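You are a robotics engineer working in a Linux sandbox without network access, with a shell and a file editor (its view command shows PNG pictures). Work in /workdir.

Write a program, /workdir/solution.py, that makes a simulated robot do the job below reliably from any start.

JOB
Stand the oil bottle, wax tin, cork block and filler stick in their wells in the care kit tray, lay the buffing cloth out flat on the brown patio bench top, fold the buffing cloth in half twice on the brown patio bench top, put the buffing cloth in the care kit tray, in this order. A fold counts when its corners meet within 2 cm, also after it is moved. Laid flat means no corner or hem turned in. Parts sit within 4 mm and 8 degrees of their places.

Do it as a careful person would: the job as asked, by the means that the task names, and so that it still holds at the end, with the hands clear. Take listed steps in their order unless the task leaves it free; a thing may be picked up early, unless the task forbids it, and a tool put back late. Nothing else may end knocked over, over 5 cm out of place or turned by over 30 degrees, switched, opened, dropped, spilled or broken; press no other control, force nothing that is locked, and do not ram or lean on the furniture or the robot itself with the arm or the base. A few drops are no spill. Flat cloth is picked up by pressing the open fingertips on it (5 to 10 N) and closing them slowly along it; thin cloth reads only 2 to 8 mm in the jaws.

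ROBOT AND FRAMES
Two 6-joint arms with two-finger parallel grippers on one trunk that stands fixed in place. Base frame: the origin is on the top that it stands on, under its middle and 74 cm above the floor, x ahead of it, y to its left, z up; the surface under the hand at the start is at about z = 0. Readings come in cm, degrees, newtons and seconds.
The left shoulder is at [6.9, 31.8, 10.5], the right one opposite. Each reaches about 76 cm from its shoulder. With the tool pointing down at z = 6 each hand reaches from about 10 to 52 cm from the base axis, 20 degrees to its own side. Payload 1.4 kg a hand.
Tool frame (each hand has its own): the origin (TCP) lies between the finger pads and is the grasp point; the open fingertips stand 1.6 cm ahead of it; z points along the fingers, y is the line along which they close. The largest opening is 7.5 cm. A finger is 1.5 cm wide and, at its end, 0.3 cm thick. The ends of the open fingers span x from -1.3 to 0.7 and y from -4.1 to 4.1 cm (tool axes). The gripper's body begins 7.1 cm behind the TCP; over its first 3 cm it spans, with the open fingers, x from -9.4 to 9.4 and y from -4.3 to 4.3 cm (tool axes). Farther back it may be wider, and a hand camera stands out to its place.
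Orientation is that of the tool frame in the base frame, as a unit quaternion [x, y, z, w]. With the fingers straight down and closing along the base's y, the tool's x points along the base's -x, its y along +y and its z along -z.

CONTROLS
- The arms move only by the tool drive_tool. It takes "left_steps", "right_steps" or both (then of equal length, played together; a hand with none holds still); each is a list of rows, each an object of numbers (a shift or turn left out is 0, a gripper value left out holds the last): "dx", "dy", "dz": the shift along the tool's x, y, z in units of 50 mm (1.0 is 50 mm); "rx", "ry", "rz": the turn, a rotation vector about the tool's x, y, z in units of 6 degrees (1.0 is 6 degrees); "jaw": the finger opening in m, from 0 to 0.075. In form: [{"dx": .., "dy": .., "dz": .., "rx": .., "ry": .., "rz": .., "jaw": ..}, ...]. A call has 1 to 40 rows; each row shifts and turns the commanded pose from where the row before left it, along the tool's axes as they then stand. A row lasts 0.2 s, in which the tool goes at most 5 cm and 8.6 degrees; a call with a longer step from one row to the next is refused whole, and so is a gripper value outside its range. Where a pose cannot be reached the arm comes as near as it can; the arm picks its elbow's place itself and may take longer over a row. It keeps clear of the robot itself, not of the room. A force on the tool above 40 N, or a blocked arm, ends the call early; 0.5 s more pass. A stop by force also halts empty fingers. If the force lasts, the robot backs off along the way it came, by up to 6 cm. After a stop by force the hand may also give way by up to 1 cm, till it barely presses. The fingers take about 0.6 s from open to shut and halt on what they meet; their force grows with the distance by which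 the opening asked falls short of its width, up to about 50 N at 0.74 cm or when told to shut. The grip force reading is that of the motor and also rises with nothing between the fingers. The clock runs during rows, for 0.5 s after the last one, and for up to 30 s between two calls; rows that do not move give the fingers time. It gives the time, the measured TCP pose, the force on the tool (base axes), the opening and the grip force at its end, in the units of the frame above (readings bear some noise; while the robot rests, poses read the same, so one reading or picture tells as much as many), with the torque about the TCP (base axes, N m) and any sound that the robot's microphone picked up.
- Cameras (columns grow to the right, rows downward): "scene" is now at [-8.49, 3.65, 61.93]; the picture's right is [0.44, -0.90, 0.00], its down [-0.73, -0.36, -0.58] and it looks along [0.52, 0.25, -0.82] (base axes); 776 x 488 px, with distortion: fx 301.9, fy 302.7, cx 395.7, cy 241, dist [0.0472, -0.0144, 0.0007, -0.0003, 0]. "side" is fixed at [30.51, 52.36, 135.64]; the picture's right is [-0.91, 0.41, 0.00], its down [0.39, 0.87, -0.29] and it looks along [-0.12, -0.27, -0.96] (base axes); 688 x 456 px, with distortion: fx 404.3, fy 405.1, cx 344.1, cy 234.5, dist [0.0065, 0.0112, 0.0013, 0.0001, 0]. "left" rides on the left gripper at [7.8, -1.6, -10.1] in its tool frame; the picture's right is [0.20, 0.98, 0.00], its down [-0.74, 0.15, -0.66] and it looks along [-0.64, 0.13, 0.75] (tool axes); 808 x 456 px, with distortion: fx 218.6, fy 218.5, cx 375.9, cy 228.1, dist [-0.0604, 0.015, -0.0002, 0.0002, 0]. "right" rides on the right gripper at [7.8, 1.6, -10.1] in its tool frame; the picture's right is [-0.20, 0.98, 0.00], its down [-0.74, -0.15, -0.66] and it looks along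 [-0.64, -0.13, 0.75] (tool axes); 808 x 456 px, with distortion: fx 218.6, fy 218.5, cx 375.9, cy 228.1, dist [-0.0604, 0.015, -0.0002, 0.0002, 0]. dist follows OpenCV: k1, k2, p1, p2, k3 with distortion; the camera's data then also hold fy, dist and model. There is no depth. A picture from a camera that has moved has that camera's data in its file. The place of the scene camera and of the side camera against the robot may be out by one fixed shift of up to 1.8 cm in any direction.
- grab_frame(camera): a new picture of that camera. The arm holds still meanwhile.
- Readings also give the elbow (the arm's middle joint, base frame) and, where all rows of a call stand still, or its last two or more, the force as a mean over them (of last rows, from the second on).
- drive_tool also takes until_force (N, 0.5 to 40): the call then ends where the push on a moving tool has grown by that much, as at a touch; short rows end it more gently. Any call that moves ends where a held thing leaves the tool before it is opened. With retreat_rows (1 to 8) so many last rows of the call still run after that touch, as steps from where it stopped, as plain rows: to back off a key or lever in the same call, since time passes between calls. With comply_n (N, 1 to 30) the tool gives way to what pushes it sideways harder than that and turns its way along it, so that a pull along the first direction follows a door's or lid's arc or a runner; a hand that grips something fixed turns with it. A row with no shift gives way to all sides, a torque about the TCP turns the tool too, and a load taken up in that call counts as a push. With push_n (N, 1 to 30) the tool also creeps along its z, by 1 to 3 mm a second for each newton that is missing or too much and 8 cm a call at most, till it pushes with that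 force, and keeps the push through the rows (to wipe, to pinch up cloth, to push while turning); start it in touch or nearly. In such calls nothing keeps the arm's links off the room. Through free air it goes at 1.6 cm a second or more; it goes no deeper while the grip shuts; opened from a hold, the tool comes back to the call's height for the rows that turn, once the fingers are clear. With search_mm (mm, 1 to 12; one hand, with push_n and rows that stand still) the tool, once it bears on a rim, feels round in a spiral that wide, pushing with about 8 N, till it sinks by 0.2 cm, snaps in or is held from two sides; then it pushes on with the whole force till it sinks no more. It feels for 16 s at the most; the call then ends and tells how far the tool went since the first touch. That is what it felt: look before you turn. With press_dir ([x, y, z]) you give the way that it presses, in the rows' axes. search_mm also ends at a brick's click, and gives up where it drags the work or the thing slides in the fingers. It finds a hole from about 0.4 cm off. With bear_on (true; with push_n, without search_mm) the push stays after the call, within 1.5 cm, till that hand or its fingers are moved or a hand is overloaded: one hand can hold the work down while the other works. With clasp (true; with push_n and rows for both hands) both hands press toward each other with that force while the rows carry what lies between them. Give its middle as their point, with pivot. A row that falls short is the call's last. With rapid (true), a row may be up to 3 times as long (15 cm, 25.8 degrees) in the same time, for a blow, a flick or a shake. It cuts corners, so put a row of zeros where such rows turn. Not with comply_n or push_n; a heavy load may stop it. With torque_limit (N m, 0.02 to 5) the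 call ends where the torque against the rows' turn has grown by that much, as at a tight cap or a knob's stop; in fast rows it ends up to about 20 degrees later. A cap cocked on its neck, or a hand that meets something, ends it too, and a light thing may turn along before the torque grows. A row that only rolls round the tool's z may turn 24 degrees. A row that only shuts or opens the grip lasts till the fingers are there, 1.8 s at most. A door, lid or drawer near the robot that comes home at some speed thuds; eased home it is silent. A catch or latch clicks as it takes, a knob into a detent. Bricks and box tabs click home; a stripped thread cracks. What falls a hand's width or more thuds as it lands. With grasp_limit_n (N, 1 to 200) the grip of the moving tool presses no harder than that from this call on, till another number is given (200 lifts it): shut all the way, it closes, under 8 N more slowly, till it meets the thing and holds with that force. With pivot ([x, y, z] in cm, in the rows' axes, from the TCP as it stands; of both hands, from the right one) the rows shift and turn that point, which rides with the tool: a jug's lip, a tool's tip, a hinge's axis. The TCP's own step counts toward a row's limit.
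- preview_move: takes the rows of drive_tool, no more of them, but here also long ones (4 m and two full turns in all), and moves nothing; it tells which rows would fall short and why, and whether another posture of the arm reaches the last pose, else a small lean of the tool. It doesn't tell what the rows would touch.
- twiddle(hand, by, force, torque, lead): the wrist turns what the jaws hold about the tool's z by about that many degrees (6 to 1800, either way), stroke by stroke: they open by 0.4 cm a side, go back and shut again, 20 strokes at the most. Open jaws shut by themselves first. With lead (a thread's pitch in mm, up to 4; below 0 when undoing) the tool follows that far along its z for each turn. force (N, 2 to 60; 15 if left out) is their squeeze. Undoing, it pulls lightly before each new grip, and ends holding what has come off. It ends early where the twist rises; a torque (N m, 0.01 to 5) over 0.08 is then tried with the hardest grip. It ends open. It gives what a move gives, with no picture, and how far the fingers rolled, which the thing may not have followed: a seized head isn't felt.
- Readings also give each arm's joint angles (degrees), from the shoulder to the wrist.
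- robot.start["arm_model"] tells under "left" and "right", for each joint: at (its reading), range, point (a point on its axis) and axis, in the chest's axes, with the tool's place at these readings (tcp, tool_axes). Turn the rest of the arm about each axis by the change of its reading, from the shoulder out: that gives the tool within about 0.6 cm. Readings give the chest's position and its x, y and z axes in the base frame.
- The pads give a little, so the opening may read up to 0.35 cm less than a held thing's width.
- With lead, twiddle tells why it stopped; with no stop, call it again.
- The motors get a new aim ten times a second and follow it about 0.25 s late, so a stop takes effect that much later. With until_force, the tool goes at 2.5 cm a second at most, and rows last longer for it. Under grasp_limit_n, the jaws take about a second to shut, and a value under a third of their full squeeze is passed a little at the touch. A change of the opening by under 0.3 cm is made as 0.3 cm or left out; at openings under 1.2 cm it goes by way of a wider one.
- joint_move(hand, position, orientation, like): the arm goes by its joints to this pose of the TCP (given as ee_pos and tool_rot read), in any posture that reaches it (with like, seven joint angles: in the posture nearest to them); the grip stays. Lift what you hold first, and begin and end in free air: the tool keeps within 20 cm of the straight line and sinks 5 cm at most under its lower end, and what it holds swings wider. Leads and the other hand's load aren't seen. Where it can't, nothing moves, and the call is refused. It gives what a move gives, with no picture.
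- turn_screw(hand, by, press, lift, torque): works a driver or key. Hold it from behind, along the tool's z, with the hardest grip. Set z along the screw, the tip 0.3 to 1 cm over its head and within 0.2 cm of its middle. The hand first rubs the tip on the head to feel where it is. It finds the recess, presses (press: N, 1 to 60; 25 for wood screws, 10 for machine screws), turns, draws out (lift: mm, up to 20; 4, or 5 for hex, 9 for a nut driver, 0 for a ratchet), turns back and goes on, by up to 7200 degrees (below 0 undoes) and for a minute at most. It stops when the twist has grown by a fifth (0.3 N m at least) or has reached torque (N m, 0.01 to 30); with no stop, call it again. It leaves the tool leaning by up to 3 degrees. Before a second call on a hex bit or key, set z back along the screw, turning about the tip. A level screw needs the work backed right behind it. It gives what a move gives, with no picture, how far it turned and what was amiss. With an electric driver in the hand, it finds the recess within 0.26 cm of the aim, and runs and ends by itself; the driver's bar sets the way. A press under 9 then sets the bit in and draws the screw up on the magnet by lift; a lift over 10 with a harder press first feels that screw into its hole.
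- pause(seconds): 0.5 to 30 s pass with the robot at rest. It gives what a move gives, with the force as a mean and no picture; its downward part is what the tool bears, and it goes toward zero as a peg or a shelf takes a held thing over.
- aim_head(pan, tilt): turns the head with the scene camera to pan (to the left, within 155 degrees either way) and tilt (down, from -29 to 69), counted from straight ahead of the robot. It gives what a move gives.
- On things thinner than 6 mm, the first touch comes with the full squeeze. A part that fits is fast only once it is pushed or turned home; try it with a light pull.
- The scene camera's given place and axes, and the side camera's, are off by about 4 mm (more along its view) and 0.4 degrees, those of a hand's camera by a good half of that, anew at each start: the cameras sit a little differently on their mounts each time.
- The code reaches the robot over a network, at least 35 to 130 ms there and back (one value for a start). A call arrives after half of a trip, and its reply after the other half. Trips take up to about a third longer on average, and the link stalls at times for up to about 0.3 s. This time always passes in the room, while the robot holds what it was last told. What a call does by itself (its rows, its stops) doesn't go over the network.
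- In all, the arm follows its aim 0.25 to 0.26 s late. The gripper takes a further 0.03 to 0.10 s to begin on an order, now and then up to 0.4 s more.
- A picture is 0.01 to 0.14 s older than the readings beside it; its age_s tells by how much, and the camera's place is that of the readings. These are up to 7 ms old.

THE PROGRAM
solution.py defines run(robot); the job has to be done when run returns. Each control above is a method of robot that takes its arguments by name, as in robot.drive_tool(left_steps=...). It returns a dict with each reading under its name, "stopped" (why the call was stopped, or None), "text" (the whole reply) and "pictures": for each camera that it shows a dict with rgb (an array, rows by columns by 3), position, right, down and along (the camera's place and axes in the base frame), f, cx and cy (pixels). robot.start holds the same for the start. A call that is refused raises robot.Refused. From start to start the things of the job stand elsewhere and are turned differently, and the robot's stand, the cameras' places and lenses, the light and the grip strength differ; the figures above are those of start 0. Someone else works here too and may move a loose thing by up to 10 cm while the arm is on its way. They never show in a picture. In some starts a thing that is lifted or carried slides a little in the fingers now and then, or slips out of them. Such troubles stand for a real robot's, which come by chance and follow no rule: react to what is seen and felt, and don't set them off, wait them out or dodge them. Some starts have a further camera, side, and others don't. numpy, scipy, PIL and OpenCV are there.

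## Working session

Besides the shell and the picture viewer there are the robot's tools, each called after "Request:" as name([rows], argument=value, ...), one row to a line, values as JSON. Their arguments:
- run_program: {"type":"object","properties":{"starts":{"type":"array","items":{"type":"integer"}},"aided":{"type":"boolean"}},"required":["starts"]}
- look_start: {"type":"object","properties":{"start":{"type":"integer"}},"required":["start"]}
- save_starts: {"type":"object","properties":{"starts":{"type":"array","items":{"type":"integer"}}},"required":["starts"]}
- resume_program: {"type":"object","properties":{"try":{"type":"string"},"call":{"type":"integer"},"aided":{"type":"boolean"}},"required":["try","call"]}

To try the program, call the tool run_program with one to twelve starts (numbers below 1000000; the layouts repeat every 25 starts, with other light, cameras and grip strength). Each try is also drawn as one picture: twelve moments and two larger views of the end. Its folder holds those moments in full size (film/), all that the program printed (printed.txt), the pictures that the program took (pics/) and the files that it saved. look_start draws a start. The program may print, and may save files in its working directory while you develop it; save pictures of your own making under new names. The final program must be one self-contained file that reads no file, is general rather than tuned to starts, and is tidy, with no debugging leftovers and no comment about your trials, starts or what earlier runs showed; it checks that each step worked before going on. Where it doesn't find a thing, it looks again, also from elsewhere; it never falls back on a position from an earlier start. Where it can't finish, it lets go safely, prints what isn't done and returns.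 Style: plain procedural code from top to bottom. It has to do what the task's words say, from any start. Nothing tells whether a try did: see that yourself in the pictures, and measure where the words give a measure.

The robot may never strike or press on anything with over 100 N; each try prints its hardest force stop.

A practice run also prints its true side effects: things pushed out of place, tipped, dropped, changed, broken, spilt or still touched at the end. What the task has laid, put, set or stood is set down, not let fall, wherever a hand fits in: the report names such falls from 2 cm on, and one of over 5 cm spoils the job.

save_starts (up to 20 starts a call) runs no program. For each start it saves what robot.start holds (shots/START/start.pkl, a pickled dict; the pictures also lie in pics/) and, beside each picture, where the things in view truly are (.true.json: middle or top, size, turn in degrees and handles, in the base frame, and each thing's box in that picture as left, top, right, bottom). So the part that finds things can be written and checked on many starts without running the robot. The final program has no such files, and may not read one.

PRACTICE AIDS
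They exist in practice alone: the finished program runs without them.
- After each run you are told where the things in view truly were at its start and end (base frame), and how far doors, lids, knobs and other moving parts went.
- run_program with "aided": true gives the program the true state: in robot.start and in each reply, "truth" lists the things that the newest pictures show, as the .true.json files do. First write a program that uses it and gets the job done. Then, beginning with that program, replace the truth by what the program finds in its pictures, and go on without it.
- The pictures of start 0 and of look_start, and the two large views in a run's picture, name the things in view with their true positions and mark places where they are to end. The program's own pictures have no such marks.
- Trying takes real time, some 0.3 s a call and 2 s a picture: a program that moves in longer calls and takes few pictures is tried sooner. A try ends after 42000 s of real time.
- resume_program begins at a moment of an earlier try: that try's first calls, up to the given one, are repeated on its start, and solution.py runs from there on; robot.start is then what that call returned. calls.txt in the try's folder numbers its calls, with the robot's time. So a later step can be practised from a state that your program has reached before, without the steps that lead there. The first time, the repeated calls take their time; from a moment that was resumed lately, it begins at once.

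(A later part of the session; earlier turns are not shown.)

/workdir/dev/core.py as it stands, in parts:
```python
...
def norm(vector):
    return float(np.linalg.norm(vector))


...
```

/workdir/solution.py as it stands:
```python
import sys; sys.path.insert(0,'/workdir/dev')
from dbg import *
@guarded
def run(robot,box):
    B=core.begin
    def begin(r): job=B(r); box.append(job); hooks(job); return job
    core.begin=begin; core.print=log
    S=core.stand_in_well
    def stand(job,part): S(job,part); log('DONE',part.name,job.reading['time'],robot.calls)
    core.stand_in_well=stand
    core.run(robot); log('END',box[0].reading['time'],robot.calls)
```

```bash
cd /workdir/dev && cat src/78_flip.py src/80_stow.py
```

```text
# --------------------------------------------------------------------------- the second fold


def turn_strip(job, shape):
    """Slide the halved cloth round till it lies lengthwise between the arms, with its fold to the left."""
    fold, hems, angle = facing_side(shape, 180)
    for _ in range(5):
        middle, turn = (fold + hems) / 2, wrap(89 - angle)
        # The far end may hang over the bench's edge, where it doesn't show.
        middle[0] += max(0, CLOTH_SIDE + 0.4 - np.sort(four_sides(shape).sides)[2:].mean()) / 2
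        if abs(turn) < 6 and np.all(np.abs(STRIP_PLACE - middle) < (1.6, 2.2)):
            return shape
        slack = (0.6 if abs(turn) > 20 else 1.5) * unit(STRIP_PLACE - middle)
        slide(job, middle, STRIP_PLACE + slack, turn + np.clip(turn, -3, 3),
              {hand: 3 * direction(angle) + 12 * direction(angle + side) for hand, side in zip(HANDS, (-90, 90))}, 0, 5.0)
        shape = see_fold(job, CLOTH_SIDE + 0.7, 3.0, 4.0)
        fold, hems, angle = facing_side(shape, 115)
    raise Trouble("the halved cloth doesn't turn as it should")


def strip_layout(shape):
    """The turned strip's axes, and its corners at the fold and at the open side, the nearer one first."""
    angle, corners = facing_side(shape, 90)[2], np.c_[four_sides(shape).corners, np.zeros(4)]
    along, across, _ = rot_z(angle - 90).T
    closed, open_ = ([corners[np.argmax(corners @ (end + side))] - 0.25 * (end + side) for end in (-along, along)] for side in (across, -across))
    closed, open_ = ((near, near + CLOTH_SIDE * unit(far - near)) for near, far in (closed, open_))
    return SimpleNamespace(angle=angle, along=along, across=across, closed=closed, open=open_)


def side_pose(job, hand, wanted, tip, opening=SIDE_OPENING):
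    """A hand on its side, as near as it gets to the wanted axes, with its lower fingertip at a point."""
    axes = wanted
    for _ in range(2):
        position, axes = nearest_pose(job, hand, tip + (opening / 2 + 0.3) * axes[:, 1] * np.sign(axes[2, 1]), wanted, job.q[hand])
    return position, axes


def lower_tip(job, hand):
    pose = tool(job, hand)
    return tip_of(pose) - (width(job, hand) / 2 + 0.3) * pose[1][:, 1] * np.sign(pose[1][2, 1])


def clamp(job, hand, axes, tip, shift):
    """Shut a hand that lies on its side, while its lower fingertip goes from a point by a shift."""
    shares = np.linspace(0, 1, 9)[1:]
    follow(job, {hand: [must_reach(job, hand, side_pose(job, hand, axes, tip + share * shift, SIDE_OPENING * (1 - share))) for share in shares]},
           {hand: np.maximum(SIDE_OPENING * (1.125 - shares), 1.3)})
    set_jaws(job, {hand: [0]}, grasp_limit_n=200)


def find_arch(job, strip, guess):
    """Where the open side's hems stand off the bench, and how high, as the right hand sees it with its lower fingertip down."""
    view, tip = look(job, "right"), lower_tip(job, "right")
    yellow, offsets, steps = cloth_hue(view), np.arange(-4, 4.5, 0.1), np.arange(0, 4, 0.04)

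    def distances(start, way):
        hits = sample(yellow, project(view, start + offsets[:, None, None] * strip.along + steps[:-1, None] * way)) > 0.5
        return steps[np.argmax(np.c_[hits, np.ones(len(offsets))], axis=1)]

    hem = tip + (0.6 + np.percentile(distances(tip + 0.6 * strip.across, strip.across)[15:-15], 30)) * strip.across
    heights = ndimage.white_tophat(distances(hem - 0.6 * UP, UP), 35, mode="nearest")
    heights = ndimage.uniform_filter1d(np.minimum(heights, 0.7), 17) * (np.abs(offsets - (guess - tip) @ strip.along) < 2)
    return hem + offsets[heights.argmax()] * strip.along, heights.max()


def take_open_corner(job, shape, strip):
    """Take both layers of the near open corner by their faces; gives how far the cloth's end stands out from the fingers.

    The left hand gathers them into an arch, under which the right hand slips its lower finger; sliding that
    towards the corner takes out the slack.
    """
    def arch_pose(corner):
        poses = [tip_pose(corner + 7 * along + 2.8 * across, attitude(strip.angle - 180, pitch)) for pitch in (38, 40, 42, 44)]
        return next((pose for pose in poses if joints_for(job, "left", above(pose, 4.5), -8) is not None), poses[-1])

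    def finger_at(tip):
        return side_pose(job, "right", axes, tip)

    def overhang():
        return (lower_tip(job, "right") - find_corner(job, "right", corner, (-along, -across))) @ along

    along, across, corner = strip.along, strip.across, strip.open[0]
    hem, inward, axes = corner + 6.6 * along, across - 0.4 * along, rot(66 * along) @ attitude(strip.angle - 90) @ rot_y(-2)
    travel(job, {"left": above(arch_pose(corner), 3), "right": finger_at(hem - 4 * across + 4 * UP)},
           {"left": ARCH_OPENING, "right": SIDE_OPENING})
    note(job, job.robot.pause(seconds=0.5))
    aim_by_cloth(job, "right", shape)
    corner = corner + (find_corner(job, "left", corner, (-across, -along)) - corner) @ along * along
    come_to(job, {"right": finger_at(hem - 3 * across + UP)})
    glide(job, {"right": [finger_at(hem - 2.4 * across - UP)]}, 0.6)
    for attempt in range(4):
        spots, opening = {"left": arch_pose(corner + attempt * (0.15 * along - 0.3 * across))}, ARCH_OPENING + 0.3 * attempt
        press(job, spots, {"left": LAYERS_FORCE})
        set_jaws(job, {"left": [opening - 1.8]}, grasp_limit_n=200)
        mouth, height = find_arch(job, strip, hem + 0.4 * along)
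        job.trace("  arch", ((mouth - hem) @ np.c_[along, across, UP]).round(2), round(height, 2))
        job.hook("open")
        if height > 0.35:
            break
        set_jaws(job, {"left": [opening - 1, opening, opening + 0.3]})
        ease_off(job, spots, LAYERS_FORCE)
    else:
        raise Trouble("the open side doesn't come off the bench")
    mouth = at_height(mouth - 0.2 * along, mouth[2] - 0.3)
    for depth in (-1.4, -0.8, -0.3):
        come_to(job, {"right": finger_at(mouth + depth * inward)})
    glide(job, {"right": [finger_at(mouth + 1.6 * inward + 0.15 * UP)]}, 0.4)
    job.hook("in")
    ease_off(job, spots, LAYERS_FORCE)
    deep = mouth + 2.2 * inward + 0.3 * UP
    glide(job, {"right": [finger_at(deep)]}, 0.5)
    excess = min(overhang() - 2.3, deep[0] - 24.5)
    job.trace("  excess", round(excess, 2))
    deep = deep - excess * along
    glide(job, {"right": [finger_at(deep)]}, 0.5)
    job.hook("deep")
    beyond = overhang() - lower_tip(job, "right") @ along
    clamp(job, "right", axes, deep, 1.2 * UP + across)
    beyond += lower_tip(job, "right") @ along
    job.trace("  overhang", round(beyond, 2))
    job.hook("shut")
    if width(job, "right") < 0.19:
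        raise Trouble("the fingers don't get hold of both layers")
    return beyond


def scoop(job, pose, inward):
    """Press the left fingertips down, one on the cloth and one beside it; the first stays put while the other sweeps the edge up to it."""
    opening, shares = width(job, "left"), np.r_[np.linspace(0, 1, 5), 1]
    press(job, {"left": pose}, {"left": SCOOP_FORCE})
    follow(job, {"left": [must_reach(job, "left", (pose[0] + 0.1 * UP + share * opening / 2 * inward, pose[1])) for share in shares[1:]]},
           {"left": opening * (1 - shares[:-1])}, {"left": [SCOOP_FORCE] * 5}, grasp_limit_n=200)


def take_closed_corner(job, strip):
    """Scoop up the strip's near end with the left hand, next to the fold."""
    def spot(corner, opening):
        return tip_pose(corner + (opening / 2 - 0.6) * strip.along - strip.across, rot(-5 * strip.across) @ attitude(strip.angle - 180, 16))

    corner = strip.closed[0]
    for opening in (3.9, 4.2, 4.5, 4.8):
        follow(job, joint_paths(job, {"left": [nudge(spot(corner, opening), (*(3.5 * UP - 3 * strip.across), 0, 0, 0))]}), {"left": opening})
        note(job, job.robot.pause(seconds=0.5))
        corner = find_corner(job, "left", corner, (strip.across, -strip.along))
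        scoop(job, spot(corner, opening), strip.along)
        job.hook("lshut")
        if holds_cloth(job, "left"):
            return
        let_go(job, ["left"], 1.5, 4)
    raise Trouble("the fingers don't get hold of the halved cloth's end")


def wrist_pose(job, hand, tip, wrist):
    """The pose with the fingertips at a point and the wrist's three joints at these angles."""
    arm = least_squares(lambda arm: tip_of(true_pose(job, hand, np.r_[arm, wrist])) - tip, job.q[hand][:3]).x
    return true_pose(job, hand, np.r_[arm, wrist])


def turn_over(job, strip, overhang):
    """Carry the strip's near end over in an arc, turning the right hand with it, and lay its corners on the far ones.

    The first steep lift draws the far end in, within the left hand's reach; that hand swings its camera clear of the bottle.
    """
    along, across = strip.along, strip.across
    first, wrist = {hand: tip_of(tool(job, hand)) for hand in HANDS}, job.q["right"][3:].copy()
    corners = {"left": strip.closed[1] - 4 * along, "right": strip.open[1] - 4 * along}
    offsets = {"left": -3 * along - 1.6 * across, "right": 3.4 * across - overhang * along}

    def move(stops):
        routes = {hand: [] for hand in HANDS}
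        for way, z, turned in stops:
            way = max(way, (27.5 - first["right"][0]) / 27)
            left, right = (at_height(first[hand] + way * (corners[hand] + offsets[hand] - first[hand]), z) for hand in HANDS)
            axes = attitude(strip.angle - 180 - 33 * min(1, 1.2 * way), 16 * (1 - way))
            routes["left"].append(nearest_pose(job, "left", left - 0.5 * way ** 8 * UP, axes, job.q["left"]))
            routes["right"].append(wrist_pose(job, "right", right, wrist + turned * (np.array([-4, 45 + 48 * (1 - turned), -116]) - wrist)))
        paths = joint_paths(job, routes, 2)
        follow(job, paths)
        for hand in HANDS:
            learn_drift(job, hand, paths[hand][-1], 0.5)
        job.hook("arc")
        if min(width(job, hand) for hand in HANDS) < 0.08:
            raise Trouble("the cloth has slipped out of the fingers")

    for stops in (((0.05, 4.5, 0.08), (0.06, 9.2, 0.29), (0.08, 12.5, 0.38), (0.4, 11.3, 0.62)), ((0.65, 9.4, 0.8), (0.88, 6.4, 0.95))):
        move(stops)
        shift = find_corner(job, "left", corners["left"], (along, across)) - corners["left"]
        corners = {"left": corners["left"] + shift, "right": find_corner(job, "right", corners["right"] + shift, (along, -across))}
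    move([(1, 1.7, 1)])
    # The left hand's fingers sweep their corner out flat while the right hand still holds the cloth.
    set_jaws(job, {"left": [1.6]})
    tip = tip_of(tool(job, "left"))
    carry(job, {"left": [tip + 4 * along + 0.5 * across, tip + 5 * along + across + 3 * UP]}, step=1)
    carry(job, {"left": [tip + 2 * along + across + 9 * UP]}, step=2)
    job.hook("swept")
    set_jaws(job, {"right": [1.4]})
    tip = tip_of(tool(job, "right"))
    follow(job, joint_paths(job, {"right": [wrist_pose(job, "right", tip - back * across + rise * UP, job.q["right"][3:])
                                            for back, rise in ((3.5, 1), (6, 6))]}, 1))
    job.hook("end")
    park(job, ["right"])
    # Should the cloth cling to a finger, it comes off over the bench.
    travel(job, {"left": easy_pose(job, "left", (38, left_lane(job) - 8, 22))}, {"left": 7.5})


def fold_again(job, shape):
    """Lay the halved cloth's one end on the other; the new fold ends up towards the robot."""
    shape = turn_strip(job, shape)
    strip, job.berth = strip_layout(shape), CLOSE_BERTH
    try:
        overhang = take_open_corner(job, shape, strip)
        take_closed_corner(job, strip)
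        turn_over(job, strip, overhang)
    finally:
        job.berth = BERTH
    return see_fold(job, FOLDED_SIDE, 3.0, 2.5)


# --------------------------------------------------------------------------- stowing the cloth


def see_bay(job):
    """The folded cloth's shape and the pose of the tray's bay."""
    park(job)
    view = look_towards(job, job.tray[0] - (0, 10, 0))
    shape = cloth_shape(job, view, 0.8)
    follow_tray(job, view)
    job.hook("stow", shape)
    return shape or see_cloth(job), compose(job.tray, (at_height(BAY_CENTRE, 0), np.eye(3)))


def hem_stagger(job, shape, angle, side, reach):
    """How far lower layers stand out from upper ones at a corner opposite the last fold, which faces a heading:
    away from that fold, and sideways. The right hand's camera looks for their shaded edges, up to a reach from the rim."""
    out, along, _ = rot_z(angle).T
    corners, outward = np.c_[four_sides(shape).corners, np.zeros(4)], (-out, side * along)
    corner = corners[np.argmax(corners @ sum(outward))] + (ground_level(job, at_height(shape.middle, 0)) + 0.4) * UP
    axes = attitude(angle - 12 - 25 * side)
    tip = at_height(corner + 2.5 * sum(outward) - axes @ job.mount["right"][0], 2.2 + 3.3 * corner[2])
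    travel(job, {"right": nearest_pose(job, "right", tip, axes, job.q["right"])}, {"right": 7.5})
    note(job, job.robot.pause(seconds=0.5))
    view, staggers = look(job, "right"), []
    light, yellow = cloth_light(view, 0.6), cloth_hue(view)
    depths, runs = np.arange(-3.5, reach + 0.5, 0.05)[:, None], np.arange(2.5, 7, 0.15)
    for facing, sideways in (outward, outward[::-1]):
        inward = depths + np.linspace(-0.3, 0.3, 21)[:, None, None] * (runs - runs[0])
        pixels = project(view, corner - inward[..., None] * facing - runs[:, None] * sideways)
        bright, on_cloth = sample(light, pixels), ndimage.minimum_filter1d(sample(yellow, pixels), 9, axis=1) > 0.5
        steps = np.percentile((np.roll(bright, -3, 1) - bright) * on_cloth, 30, axis=2).max(0)[:-10]
        outermost = np.argmax(on_cloth[10, :, :6].mean(1) > 0.5) - 4
        edges = np.flatnonzero((steps > 0.04) & (steps == ndimage.maximum_filter1d(steps, 9)))
        staggers.append(0.05 * (edges - outermost).max(initial=0))
    job.trace("  stagger", side, np.round(staggers, 1))
    job.hook("stag")
    return staggers


def take_fold(job, fold, angle):
    """Take a fold that faces a heading by its faces: the right hand holds the cloth down while the left slips a finger under it.

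    The finger goes in with a sawing motion; pushed in straight, it would roll the fold up.
    """
    def finger_at(depth, z, side=0):
        return side_pose(job, "left", axes, fold - depth * out + side * along + z * UP)

    out, along, _ = rot_z(angle).T
    fold, corner = (at_height(fold, 0) + shift * along for shift in (FOLD_GRIP, FOLDED_SIDE / 2))
    axes = rot(62 * along) @ attitude(angle - 90)
    pin = {"right": nearest_pose(job, "right", fold - 6.5 * out - 0.7 * along + 0.4 * UP, attitude(angle, 25))}
    if clearance(job, "left", [finger_at(-3, 0), finger_at(-3, 0, -4)], SIDE_OPENING).min() < 0.5:
        raise Trouble("there is no room for the hand beside the fold")
    travel(job, {"left": finger_at(-3, 3.5), "right": above(pin["right"], 3)}, {"left": SIDE_OPENING, "right": 7.5})
    note(job, job.robot.pause(seconds=0.5))
    fold = fold + (find_corner(job, "left", corner, (out, along)) - fold) @ out * out
    press(job, pin, {"right": 4.0})
    come_to(job, {"left": finger_at(-3, 1, -4)})
    glide(job, {"left": [finger_at(-2.4, -0.5, -4)]}, 0.5)
    glide(job, {"left": [finger_at(depth, -0.5, side) for depth, side in ((-1.8, -4), (-0.5, 1), (1, -4), (2.2, 1), (2.7, -3), (2.7, 0.3))]}, 0.8)
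    job.hook("sunder")
    ease_off(job, pin, 4.0)
    clamp(job, "left", axes, fold - 2.7 * out + 0.2 * UP, 0.8 * UP)
    job.hook("sshut")
    park(job, ["right"])
    if not holds_cloth(job, "left"):
        raise Trouble("the fingers don't get hold of the folded cloth")


def draw_in(job, bay):
    """Draw the cloth that the left hand holds by its fold over the tray's wall, and slip the fingers off it."""
    # Near its own foot the hand leans away from that.
    lean = np.clip(4 * (28 - bay[0][0]), 0, 20)
    (x, y, _), wall, lane = place_points(invert(bay), tip_of(tool(job, "left"))), -TRAY_HALF[1], 0.7 - FOLD_GRIP + lean / 50
    for tilt, step, route in ((45, 2, [(x, y + 3, 3), (lane, wall - 3, 9.5), (lane, wall + 2, 10)]),
                              (35, 0.9, [(lane, wall + 6, 9), (lane, wall + 11, 6.5), (lane, 4.5, 3), (lane, 6, 1.8)])):
        carry(job, {"left": place_points(bay, route)}, {"left": bay[1] @ rot_z(0.57 * lean) @ rot_x(-tilt) @ rot_y(lean) @ DOWN}, step)
    set_jaws(job, {"left": [2.2]})
    carry(job, {"left": place_points(bay, [(lane, 8, 4.5), (lane, 8, 9)])}, step=1)
    job.hook("sin")


def stow(job):
    """Turn the folded cloth's last fold towards the tray, and draw it by that fold into the bay; its corners have to stay together."""
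    angle, sideways = 180.0, 0.0
    for _ in range(9):
        shape, bay = see_bay(job)
        local = place_points(invert(bay), np.c_[shape.points, np.zeros(len(shape.points))])
        stowed = inside(BAY_HALF, (0, 0), local, 0).mean()
        fold, hems, angle = facing_side(shape, angle)
        job.trace("  in bay", stowed, local.min(0), local.max(0), "length", round(norm(fold - hems), 1))
        turn, ready = wrap(heading(bay[1][:, 1]) - angle), np.array([max(bay[0][0], 26.5), min(bay[0][1] - 30, -15.5)])
        if 0 < stowed < 0.985:
            break
        if not stowed and (not -14 < turn < 8 or np.any(np.abs(fold - ready) > (3.5, 3))):
            slide(job, (fold + hems) / 2, ready - FOLDED_SIDE / 2 * bay[1][:2, 1], 1.12 * turn, {"right": np.zeros(2)}, 7.5, 11.0)
            angle += turn
            continue
        checks = [(1, 3.0)] if stowed else [(-1, 5.5), (1, 5.5)]
        back, sideways = np.max([hem_stagger(job, shape, angle, *check) for check in checks] + [(0, sideways)], axis=0)
        if math.hypot(back, sideways) > FOLD_SLACK or norm(fold - hems) > FOLDED_SIDE + 1.4:
            raise Trouble("the folded cloth's corners don't meet")
        if stowed:
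            return
        try:
            job.berth = CLOSE_BERTH
            take_fold(job, fold, angle)
            draw_in(job, bay)
        except Trouble as trouble:
            job.trace("TROUBLE", trouble)
            put_cloth_down(job)
        finally:
            job.berth = BERTH
    raise Trouble("the cloth doesn't come to lie in the bay")
```

```bash
cd /workdir/dev && python3 build.py final && cp -r src src_218 && head -20 ../solution.py
```

```text
"""Stock the care kit tray: stand four parts in their wells, then flatten, fold and stow the cloth.

Lengths are in cm and angles in degrees, in the robot's base frame unless said otherwise.
"""
import contextlib
import itertools
import math
import re
from types import SimpleNamespace

import cv2
import numpy as np
from scipy import ndimage
from scipy.optimize import least_squares
from scipy.spatial.transform import Rotation

HANDS = ("left", "right")
UP = np.array([0.0, 0.0, 1.0])
DOWN = np.diag([-1.0, 1.0, -1.0])
```

Request:
run_program(starts=[221,222,223,224,225,226,227,228,229,230,231,232], aided=false)

```text
start 221: the program ran to its end; ended at 2447 s after 1099 calls; force stops 0; side effects: none; picture: runs/218_start221/film.png
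truly, at the start (base frame, cm): worktop oil bottle middle [52.4, 38.5, 5.2], turned -26.0 degrees; wax tin middle [58.3, 8.0, 1.9], turned -71.0 degrees; cork block middle [56.2, 18.0, 1.9], turned 177.0 degrees; filler stick middle [44.3, 40.6, 3.4], turned -152.0 degrees; buffing cloth middle [3.2, 60.0, 2.0], its own corners [[16.9, 63.7, 0.3], [3.6, 64.4, 0.1], [-10.0, 63.0, -1.0], [-1.7, 50.4, 0.1]], 24% lying open; brown patio bench top top [27.0, -15.0, 0.0], turned -90.0 degrees; care kit tray top [28.6, 17.0, 0.6], turned -90.0 degrees; care kit tray middle [32.5, 17.0, 1.8], turned 90.0 degrees
truly, at the end (base frame, cm): worktop oil bottle middle [44.8, 8.2, 5.8], turned -76.0 degrees; wax tin middle [44.6, 14.7, 2.5], turned -59.0 degrees; cork block middle [44.7, 22.1, 2.5], turned -89.0 degrees; filler stick middle [44.6, 26.8, 4.0], turned -165.0 degrees; buffing cloth middle [26.9, 15.5, 1.4], its own corners [[34.3, 6.3, 1.1], [34.6, 7.2, 1.2], [35.1, 6.8, 0.8], [34.9, 7.3, 0.8]], 25% lying open; brown patio bench top top [27.0, -15.0, 0.0], turned -90.0 degrees; care kit tray top [28.6, 17.0, 0.6], turned -90.0 degrees; care kit carton middle [4.5, -61.0, 5.5], turned 96.0 degrees

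start 222: the program ran to its end; ended at 902 s after 430 calls; force stops 0; side effects: none; picture: runs/218_start222/film.png
truly, at the start (base frame, cm): worktop oil bottle middle [53.5, 17.8, 5.2], turned -59.0 degrees; wax tin middle [46.8, -4.3, 1.9], turned 91.0 degrees; cork block middle [54.1, 30.3, 1.9], turned -54.0 degrees; filler stick middle [48.9, -14.4, 3.4], turned -143.0 degrees; buffing cloth middle [12.6, 64.3, 1.9], its own corners [[24.9, 67.2, 0.3], [12.5, 69.4, 0.1], [0.4, 66.0, 0.1], [8.5, 54.2, 0.2]], 21% lying open; brown patio bench top top [27.0, -15.0, 0.0], turned -90.0 degrees; care kit tray top [28.6, 17.0, 0.6], turned -90.0 degrees; care kit tray middle [32.5, 17.0, 1.8], turned 90.0 degrees
truly, at the end (base frame, cm): worktop oil bottle middle [44.6, 8.3, 5.8], turned -84.0 degrees; wax tin middle [44.6, 14.8, 2.5], turned 71.0 degrees; cork block middle [44.6, 22.1, 2.5], turned -90.0 degrees; filler stick middle [44.7, 26.9, 4.0], turned -58.0 degrees; buffing cloth middle [28.6, 16.5, 1.0], its own corners [[18.9, 9.6, 1.0], [20.4, 9.0, 0.7], [20.4, 8.7, 0.9], [18.8, 8.6, 0.7]], 27% lying open; brown patio bench top top [27.0, -15.0, 0.0], turned -90.0 degrees; care kit tray top [28.5, 17.0, 0.6], turned -90.0 degrees; care kit carton middle [4.5, -61.0, 5.5], turned 96.0 degrees

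start 223: the program ran to its end; ended at 972 s after 436 calls; force stops 0; side effects: none; picture: runs/218_start223/film.png
truly, at the start (base frame, cm): worktop oil bottle middle [56.2, 26.8, 5.2], turned 71.0 degrees; wax tin middle [47.1, -12.1, 1.9], turned 107.0 degrees; cork block middle [56.1, 3.4, 1.9], turned -117.0 degrees; filler stick middle [54.0, 31.9, 3.4], turned 68.0 degrees; buffing cloth middle [14.9, 65.5, 2.0], its own corners [[26.7, 67.2, 0.3], [15.8, 70.1, 0.1], [1.7, 70.9, 0.1], [11.6, 57.3, 0.3]], 22% lying open; brown patio bench top top [27.0, -15.0, 0.0], turned -90.0 degrees; care kit tray top [28.6, 17.0, 0.6], turned -90.0 degrees
truly, at the end (base frame, cm): worktop oil bottle middle [44.6, 8.3, 5.8], turned 71.0 degrees; wax tin middle [44.5, 14.8, 2.5], turned -114.0 degrees; cork block middle [44.8, 22.1, 2.5], turned -90.0 degrees; filler stick middle [44.6, 26.9, 4.0], turned 68.0 degrees; buffing cloth middle [27.9, 15.2, 1.4], its own corners [[18.9, 8.6, 1.5], [18.7, 8.1, 1.0], [19.7, 7.5, 0.9], [19.6, 7.5, 0.7]], 22% lying open; brown patio bench top top [27.0, -15.0, 0.0], turned -90.0 degrees; care kit tray top [28.5, 17.0, 0.6], turned -90.0 degrees; care kit carton middle [4.5, -61.0, 5.5], turned 96.0 degrees

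start 224: the program ran to its end; ended at 942 s after 436 calls; force stops 0; side effects: none; picture: runs/218_start224/film.png
truly, at the start (base frame, cm): worktop oil bottle middle [54.7, 29.2, 5.2], turned -97.0 degrees; wax tin middle [45.8, -1.0, 1.9], turned -179.0 degrees; cork block middle [54.8, 21.9, 1.9], turned -2.0 degrees; filler stick middle [47.0, 41.5, 3.4], turned 55.0 degrees; buffing cloth middle [11.0, 64.0, 1.9], its own corners [[24.6, 66.7, 0.4], [12.7, 69.8, 0.1], [1.0, 72.3, 0.1], [6.3, 52.1, 0.1]], 24% lying open; brown patio bench top top [27.0, -15.0, 0.0], turned -90.0 degrees; care kit tray top [28.6, 17.0, 0.6], turned -90.0 degrees
truly, at the end (base frame, cm): worktop oil bottle middle [44.6, 8.2, 5.8], turned -158.0 degrees; wax tin middle [44.5, 14.8, 2.5], turned 133.0 degrees; cork block middle [44.6, 22.1, 2.5], turned 90.0 degrees; filler stick middle [44.7, 26.9, 4.0], turned 31.0 degrees; buffing cloth middle [28.4, 17.1, 1.0], its own corners [[20.1, 9.1, 1.2], [19.0, 9.2, 1.0], [19.8, 8.9, 0.8], [19.7, 9.2, 0.7]], 26% lying open; brown patio bench top top [27.0, -15.0, 0.0], turned -90.0 degrees; care kit tray top [28.5, 17.0, 0.6], turned -90.0 degrees; care kit carton middle [4.5, -61.0, 5.5], turned 96.0 degrees

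start 225: the program ran to its end; ended at 1202 s after 557 calls; force stops 0; side effects: none; picture: runs/218_start225/film.png
truly, at the start (base frame, cm): worktop oil bottle middle [53.2, 29.5, 5.2], turned -67.0 degrees; wax tin middle [45.4, -4.7, 1.9], turned -56.0 degrees; cork block middle [54.7, 11.2, 1.9], turned -75.0 degrees; filler stick middle [42.1, 34.7, 3.4], turned 131.0 degrees; buffing cloth middle [10.1, 65.9, 2.1], its own corners [[22.6, 69.8, 0.1], [10.0, 71.5, 0.1], [-2.6, 70.9, 0.1], [6.6, 54.9, 0.1]], 23% lying open; brown patio bench top top [27.0, -15.0, 0.0], turned -90.0 degrees; care kit tray top [28.6, 17.0, 0.6], turned -90.0 degrees
truly, at the end (base frame, cm): worktop oil bottle middle [44.5, 8.3, 5.8], turned -102.0 degrees; wax tin middle [44.6, 14.9, 2.5], turned -64.0 degrees; cork block middle [44.8, 22.1, 2.5], turned -90.0 degrees; filler stick middle [44.6, 26.8, 4.0], turned 120.0 degrees; buffing cloth middle [28.0, 17.1, 1.0], its own corners [[19.3, 10.2, 0.8], [19.2, 10.4, 0.7], [18.7, 8.9, 1.8], [18.6, 8.9, 1.6]], 27% lying open; brown patio bench top top [27.0, -15.0, 0.0], turned -90.0 degrees; care kit tray top [28.5, 17.0, 0.6], turned -90.0 degrees; care kit carton middle [4.5, -61.0, 5.5], turned 96.0 degrees

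start 226: the program ran to its end; ended at 1046 s after 473 calls; force stops 0; side effects: none; picture: runs/218_start226/film.png
truly, at the start (base frame, cm): worktop oil bottle middle [59.1, 11.1, 5.2], turned -168.0 degrees; wax tin middle [54.7, -4.2, 1.9], turned 46.0 degrees; cork block middle [46.4, 34.6, 1.9], turned -96.0 degrees; filler stick middle [58.2, 31.2, 3.4], turned 170.0 degrees; buffing cloth middle [6.2, 59.4, 2.0], its own corners [[18.7, 62.2, 0.4], [6.0, 64.0, 0.1], [-6.5, 63.4, 0.1], [1.7, 49.3, 0.1]], 21% lying open; brown patio bench top top [27.0, -15.0, 0.0], turned -90.0 degrees; care kit tray top [28.6, 17.0, 0.6], turned -90.0 degrees; care kit tray middle [32.5, 17.0, 1.8], turned 90.0 degrees
truly, at the end (base frame, cm): worktop oil bottle middle [44.8, 8.1, 5.8], turned 167.0 degrees; wax tin middle [44.5, 14.9, 2.5], turned 83.0 degrees; cork block middle [44.6, 22.0, 2.5], turned -90.0 degrees; filler stick middle [44.8, 26.7, 4.0], turned 146.0 degrees; buffing cloth middle [28.7, 16.9, 1.0], its own corners [[20.1, 9.0, 1.7], [20.1, 8.7, 0.7], [20.1, 8.6, 0.9], [20.0, 8.9, 1.6]], 26% lying open; brown patio bench top top [27.0, -15.0, 0.0], turned -90.0 degrees; care kit tray top [28.5, 17.0, 0.6], turned -90.0 degrees; care kit carton middle [4.5, -61.0, 5.5], turned 96.0 degrees

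start 227: the program ran to its end; ended at 1100 s after 513 calls; force stops 0; side effects: none; picture: runs/218_start227/film.png
truly, at the start (base frame, cm): worktop oil bottle middle [55.1, 28.2, 5.2], turned -165.0 degrees; wax tin middle [38.1, -0.2, 1.9], turned 90.0 degrees; cork block middle [55.9, 15.9, 1.9], turned -34.0 degrees; filler stick middle [47.9, 39.7, 3.4], turned 169.0 degrees; buffing cloth middle [3.6, 62.9, 2.3], its own corners [[15.2, 65.5, 0.2], [3.1, 68.2, 0.1], [-8.2, 65.7, -0.8], [-0.4, 55.2, 0.1]], 18% lying open; brown patio bench top top [27.0, -15.0, 0.0], turned -90.0 degrees; care kit tray top [28.6, 17.0, 0.6], turned -90.0 degrees
truly, at the end (base frame, cm): worktop oil bottle middle [44.6, 8.1, 5.8], turned 144.0 degrees; wax tin middle [44.5, 14.9, 2.5], turned 101.0 degrees; cork block middle [44.6, 22.0, 2.5], turned -90.0 degrees; filler stick middle [44.7, 26.9, 4.0], turned 154.0 degrees; buffing cloth middle [29.0, 16.3, 1.0], its own corners [[20.0, 8.7, 0.7], [19.9, 8.8, 1.4], [20.0, 8.5, 1.0], [20.2, 8.9, 0.9]], 26% lying open; brown patio bench top top [27.0, -15.0, 0.0], turned -90.0 degrees; care kit tray top [28.6, 17.0, 0.6], turned -90.0 degrees; care kit carton middle [4.5, -61.0, 5.5], turned 96.0 degrees

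start 228: the program ran to its end; ended at 5471 s after 2500 calls; force stops 3, the hardest at 50 N; side effects: none; picture: runs/218_start228/film.png
truly, at the start (base frame, cm): worktop oil bottle middle [55.5, 34.7, 5.2], turned 19.0 degrees; wax tin middle [54.6, 17.0, 1.9], turned 84.0 degrees; cork block middle [43.9, -9.1, 1.9], turned 10.0 degrees; filler stick middle [51.9, 7.6, 3.4], turned 30.0 degrees; buffing cloth middle [12.0, 70.8, 2.0], its own corners [[25.5, 74.9, 0.3], [13.2, 75.7, 0.1], [1.7, 78.3, 0.1], [7.1, 63.5, 0.3]], 24% lying open; brown patio bench top top [27.0, -10.0, 0.0], turned -90.0 degrees; care kit tray top [28.6, 22.0, 0.6], turned -90.0 degrees; care kit tray middle [32.5, 22.0, 1.8], turned 90.0 degrees; care kit carton middle [4.5, -56.0, 5.5], turned 96.0 degrees
truly, at the end (base frame, cm): worktop oil bottle middle [44.6, 13.3, 5.8], turned -28.0 degrees; wax tin middle [44.5, 19.8, 2.5], turned 84.0 degrees; cork block middle [44.7, 27.1, 2.5], turned 90.0 degrees; filler stick middle [44.7, 31.7, 4.0], turned 30.0 degrees; buffing cloth middle [30.3, -24.2, 0.5], its own corners [[24.1, -34.8, 0.2], [23.8, -33.0, 2.2], [24.4, -34.3, 0.1], [24.4, -34.1, 0.3]], 26% lying open; brown patio bench top top [27.0, -10.0, 0.0], turned -90.0 degrees; care kit tray top [28.6, 22.0, 0.6], turned -90.0 degrees; care kit carton middle [4.5, -56.0, 5.5], turned 96.0 degrees; care kit tray middle [32.5, 22.0, 1.8], turned 90.0 degrees; unit leg carton middle [-10.5, -90.0, 8.0], turned 82.0 degrees
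Stopped: the folded cloth's corners don't meet. Not done: put it in the tray.

start 229: the program ran to its end; ended at 1961 s after 879 calls; force stops 1, the hardest at 40 N; side effects: none; picture: runs/218_start229/film.png
truly, at the start (base frame, cm): worktop oil bottle middle [46.5, -9.8, 5.2], turned 160.0 degrees; wax tin middle [53.8, 25.9, 1.9], turned -67.0 degrees; cork block middle [53.7, 37.6, 1.9], turned -82.0 degrees; filler stick middle [37.2, 40.2, 3.4], turned 32.0 degrees; buffing cloth middle [5.6, 63.0, 1.8], its own corners [[18.3, 65.6, 0.3], [6.0, 67.8, 0.1], [-6.3, 68.9, 0.1], [0.5, 50.2, 0.1]], 23% lying open; brown patio bench top top [27.0, -15.0, 0.0], turned -90.0 degrees; care kit tray top [28.6, 17.0, 0.6], turned -90.0 degrees; care kit tray middle [32.5, 17.0, 1.8], turned 90.0 degrees
truly, at the end (base frame, cm): worktop oil bottle middle [44.7, 8.2, 5.8], turned 163.0 degrees; wax tin middle [44.6, 14.6, 2.5], turned -115.0 degrees; cork block middle [44.7, 22.0, 2.5], turned -90.0 degrees; filler stick middle [44.6, 26.9, 4.0], turned 20.0 degrees; buffing cloth middle [28.7, 17.8, 1.0], its own corners [[20.6, 8.9, 1.0], [21.3, 9.1, 1.3], [20.5, 9.2, 0.7], [20.6, 9.2, 0.9]], 26% lying open; brown patio bench top top [27.0, -15.0, 0.0], turned -90.0 degrees; care kit tray top [28.5, 17.0, 0.6], turned -90.0 degrees; care kit carton middle [4.5, -61.0, 5.5], turned 96.0 degrees

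start 230: the program ran to its end; ended at 1279 s after 554 calls; force stops 0; side effects: none; picture: runs/218_start230/film.png
truly, at the start (base frame, cm): worktop oil bottle middle [50.2, 34.7, 5.2], turned 119.0 degrees; wax tin middle [39.8, -10.5, 1.9], turned -20.0 degrees; cork block middle [54.2, 0.0, 1.9], turned 137.0 degrees; filler stick middle [59.3, 22.9, 3.4], turned 0.0 degrees; buffing cloth middle [9.4, 66.1, 2.1], its own corners [[22.5, 68.5, 0.4], [10.2, 70.7, 0.1], [-3.1, 69.0, 0.1], [5.3, 56.1, 0.1]], 20% lying open; brown patio bench top top [27.0, -15.0, 0.0], turned -90.0 degrees; care kit tray top [28.6, 17.0, 0.6], turned -90.0 degrees; care kit tray middle [32.5, 17.0, 1.8], turned 90.0 degrees
truly, at the end (base frame, cm): worktop oil bottle middle [44.6, 8.1, 5.8], turned 49.0 degrees; wax tin middle [44.6, 14.7, 2.5], turned -9.0 degrees; cork block middle [44.6, 22.1, 2.5], turned -90.0 degrees; filler stick middle [44.8, 26.9, 4.0], turned -12.0 degrees; buffing cloth middle [28.5, 16.6, 1.0], its own corners [[20.1, 8.1, 1.1], [19.9, 8.2, 0.9], [19.8, 8.4, 0.9], [20.9, 8.2, 1.9]], 26% lying open; brown patio bench top top [27.0, -15.0, 0.0], turned -90.0 degrees; care kit tray top [28.5, 17.0, 0.6], turned -90.0 degrees; care kit carton middle [4.5, -61.0, 5.5], turned 96.0 degrees

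start 231: the program ran to its end; ended at 1634 s after 711 calls; force stops 0; side effects: none; picture: runs/218_start231/film.png
truly, at the start (base frame, cm): worktop oil bottle middle [33.8, 31.9, 5.2], turned 75.0 degrees; wax tin middle [50.3, 11.6, 1.9], turned 68.0 degrees; cork block middle [42.0, -11.5, 1.9], turned 112.0 degrees; filler stick middle [48.8, 24.8, 3.4], turned 80.0 degrees; buffing cloth middle [7.4, 60.4, 2.1], its own corners [[20.1, 64.6, 0.2], [7.4, 65.3, 0.1], [-5.5, 65.3, 0.1], [2.8, 50.8, 0.1]], 21% lying open; brown patio bench top top [22.0, -20.0, 0.0], turned -90.0 degrees; care kit tray top [23.6, 12.0, 0.6], turned -90.0 degrees; care kit tray middle [27.5, 12.0, 1.8], turned 90.0 degrees
truly, at the end (base frame, cm): worktop oil bottle middle [39.6, 3.3, 5.8], turned 28.0 degrees; wax tin middle [39.7, 9.8, 2.5], turned 44.0 degrees; cork block middle [39.7, 17.1, 2.5], turned -90.0 degrees; filler stick middle [39.8, 21.9, 4.0], turned 18.0 degrees; buffing cloth middle [23.5, 11.8, 1.0], its own corners [[14.4, 4.4, 0.9], [15.1, 4.2, 1.5], [14.5, 3.9, 1.1], [14.8, 4.4, 1.0]], 26% lying open; brown patio bench top top [22.0, -20.0, 0.0], turned -90.0 degrees; care kit tray top [23.5, 12.0, 0.6], turned -90.0 degrees; care kit carton middle [-0.5, -66.0, 5.5], turned 96.0 degrees

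start 232: the program ran to its end; ended at 950 s after 454 calls; force stops 0; side effects: none; picture: runs/218_start232/film.png
truly, at the start (base frame, cm): worktop oil bottle middle [53.2, 27.9, 5.2], turned 9.0 degrees; wax tin middle [52.4, -5.6, 1.9], turned 126.0 degrees; cork block middle [53.3, 14.3, 1.9], turned -157.0 degrees; filler stick middle [44.9, 38.1, 3.4], turned -67.0 degrees; buffing cloth middle [13.4, 66.2, 1.8], its own corners [[26.0, 69.8, 0.3], [13.4, 71.7, 0.1], [-0.5, 70.2, 0.1], [9.1, 59.8, 0.4]], 25% lying open; brown patio bench top top [27.0, -15.0, 0.0], turned -90.0 degrees; care kit tray top [28.6, 17.0, 0.6], turned -90.0 degrees
truly, at the end (base frame, cm): worktop oil bottle middle [44.7, 8.1, 5.8], turned -26.0 degrees; wax tin middle [44.5, 14.6, 2.5], turned -99.0 degrees; cork block middle [44.5, 22.1, 2.5], turned -89.0 degrees; filler stick middle [44.4, 26.8, 4.0], turned -78.0 degrees; buffing cloth middle [28.0, 15.9, 1.0], its own corners [[18.7, 8.2, 1.1], [19.0, 7.7, 1.0], [19.7, 7.6, 0.9], [19.7, 7.9, 0.7]], 26% lying open; brown patio bench top top [27.0, -15.0, 0.0], turned -90.0 degrees; care kit tray top [28.5, 16.8, 0.6], turned -89.0 degrees; care kit carton middle [4.5, -61.0, 5.5], turned 96.0 degrees
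```

```bash
cd /workdir; ls runs/218_start221 runs/218_start221/film; cat runs/218_start221/printed.txt | head; ls runs/218_start221/pics | wc -l; ls runs/218_start221/pics | tail -6; head -5 runs/218_start221/calls.txt; df -h . | tail -1
python3 - <<'E'
import numpy as np
R={221:[[34.3, 6.3, 1.1], [34.6, 7.2, 1.2], [35.1, 6.8, 0.8], [34.9, 7.3, 0.8]],
222:[[18.9, 9.6, 1.0], [20.4, 9.0, 0.7], [20.4, 8.7, 0.9], [18.8, 8.6, 0.7]],
223:[[18.9, 8.6, 1.5], [18.7, 8.1, 1.0], [19.7, 7.5, 0.9], [19.6, 7.5, 0.7]],
224:[[20.1, 9.1, 1.2], [19.0, 9.2, 1.0], [19.8, 8.9, 0.8], [19.7, 9.2, 0.7]],
225:[[19.3, 10.2, 0.8], [19.2, 10.4, 0.7], [18.7, 8.9, 1.8], [18.6, 8.9, 1.6]],
226:[[20.1, 9.0, 1.7], [20.1, 8.7, 0.7], [20.1, 8.6, 0.9], [20.0, 8.9, 1.6]],
227:[[20.0, 8.7, 0.7], [19.9, 8.8, 1.4], [20.0, 8.5, 1.0], [20.2, 8.9, 0.9]],
229:[[20.6, 8.9, 1.0], [21.3, 9.1, 1.3], [20.5, 9.2, 0.7], [20.6, 9.2, 0.9]],
230:[[20.1, 8.1, 1.1], [19.9, 8.2, 0.9], [19.8, 8.4, 0.9], [20.9, 8.2, 1.9]],
231:[[14.4, 4.4, 0.9], [15.1, 4.2, 1.5], [14.5, 3.9, 1.1], [14.8, 4.4, 1.0]],
232:[[18.7, 8.2, 1.1], [19.0, 7.7, 1.0], [19.7, 7.6, 0.9], [19.7, 7.9, 0.7]]}
for k,C in R.items():
    C=np.array(C); print(k,np.linalg.norm(C[:,None]-C,axis=-1).max().round(2))
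E
```

```text
runs/218_start221:
calls.txt
film
film.png
pics
printed.txt
solution.py

runs/218_start221/film:
00_0s.png
01_253s.png
02_611s.png
03_919s.png
04_1235s.png
05_1543s.png
06_1748s.png
07_1999s.png
08_2186s.png
09_2305s.png
10_2434s.png
11_2447s.png
476
990_right.json
990_right.png
993_right.json
993_right.png
994_right.json
994_right.png
1 2.3 s drive_tool
2 5.7 s drive_tool
3 7.0 s aim_head
4 7.1 s grab_frame
5 11.4 s drive_tool
/dev/vda        252G   17G   65G  21% /
221 1.2
222 1.75
223 1.53
224 1.12
225 1.93
226 1.04
227 0.71
229 1.0
230 1.5
231 0.94
232 1.18
```

View /workdir/runs/218_start221/film.png

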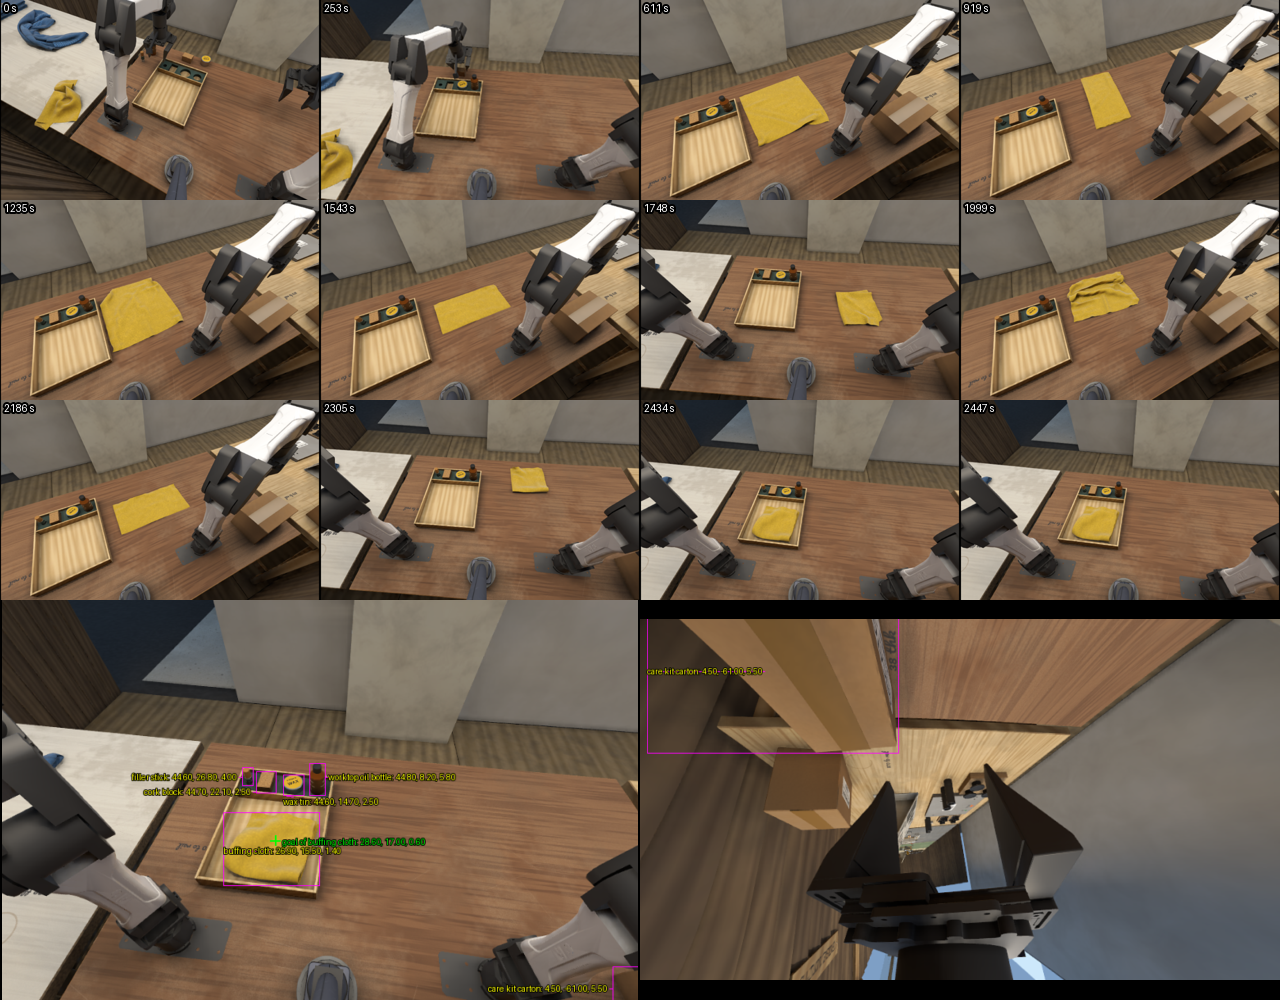

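```bash
cd /workdir; for s in 221 222 223 224 225 226 227 228 229 230 231 232; do echo $s $(stat -c '%y' runs/218_start$s/solution.py | cut -c12-19) $(stat -c '%y' runs/218_start$s/film.png | cut -c12-19); done; uptime; cp solution.py dev/final_218.py
```

```text
221 10:07:23 00:00:00
222 10:07:23 00:00:00
223 10:07:37 00:00:00
224 10:07:37 00:00:00
225 10:07:25 00:00:00
226 10:07:24 00:00:00
227 10:07:37 00:00:00
228 10:07:25 00:00:00
229 10:07:35 00:00:00
230 10:07:36 00:00:00
231 10:07:34 00:00:00
232 10:07:24 00:00:00
 20:03:28 up 22:54,  0 users,  load average: 0.08, 0.02, 0.01
```

View /workdir/runs/218_start228/film.png

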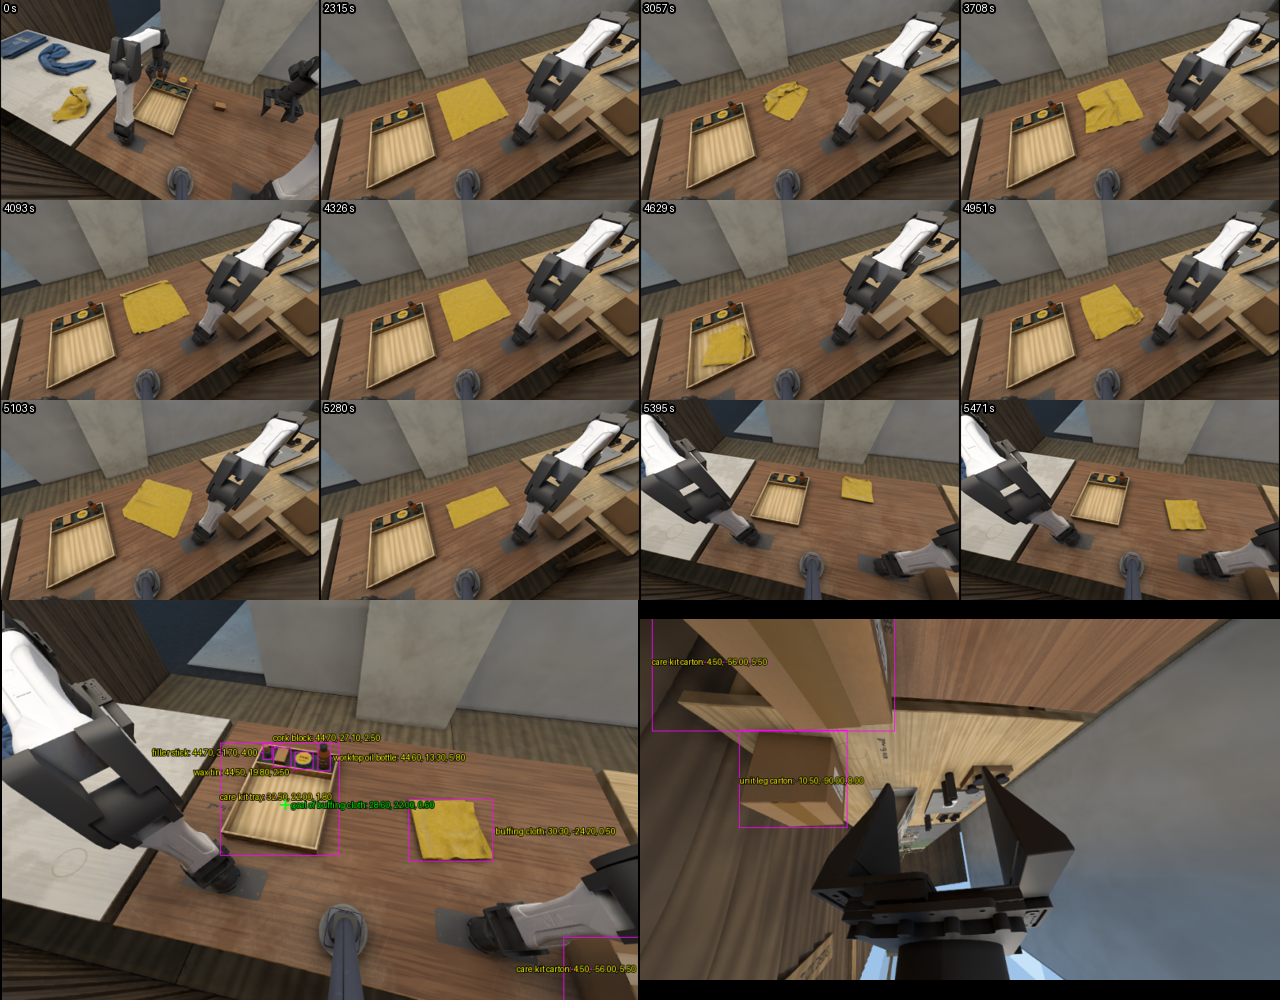

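```bash
cd /workdir; for s in 221 222 223 224 225 226 227 228 229 230 231 232; do echo $s $(stat -c '%z' runs/218_start$s/film.png | cut -c1-19) $(stat -c '%z' runs/218_start$s/calls.txt | cut -c12-19) $(ls runs/218_start$s/pics/*.png | wc -l); done; cat runs/218_start221/pics/994_right.json | head -30; cat dev/en.py | head -30
```

```text
221 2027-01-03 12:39:32 12:39:32 238
222 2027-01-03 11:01:54 11:01:54 107
223 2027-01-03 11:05:46 11:05:46 108
224 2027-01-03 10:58:15 10:58:15 108
225 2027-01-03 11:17:29 11:17:29 131
226 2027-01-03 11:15:10 11:15:10 112
227 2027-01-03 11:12:22 11:12:22 129
228 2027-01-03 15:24:27 15:24:27 499
229 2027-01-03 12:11:48 12:11:48 195
230 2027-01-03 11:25:26 11:25:26 126
231 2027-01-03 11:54:16 11:54:16 140
232 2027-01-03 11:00:41 11:00:41 111
{"position": [42.52, -1.52, 14.22], "right": [0.4371, 0.8674, 0.2376], "down": [0.4853, -0.45, 0.7497], "along": [0.7573, -0.2124, -0.6176], "f": 218.6, "cx": 375.9, "cy": 228.1, "fy": 218.5, "dist": [-0.0604, 0.015, -0.0002, 0.0002, 0], "model": "radial", "age_s": 0.044}from show import *
ims=[];lab=[]
for d in sorted(sum([glob.glob(f'/workdir/runs/{r}*') for r in sys.argv[1].split(',')],[])):
    run=d.split('/')[-1]; job,V=load(run,lambda v:v.tag.startswith('stow'))
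    if not V: continue
    v=V[-1]; x,y,_=job.tray[0]
    ims.append(top(v,(x-19,x+11),(y-15,y+15),.1,1.)[:300,:300]); lab.append(run[9:])
mont(ims,6,1,'m1.png',lab)
```

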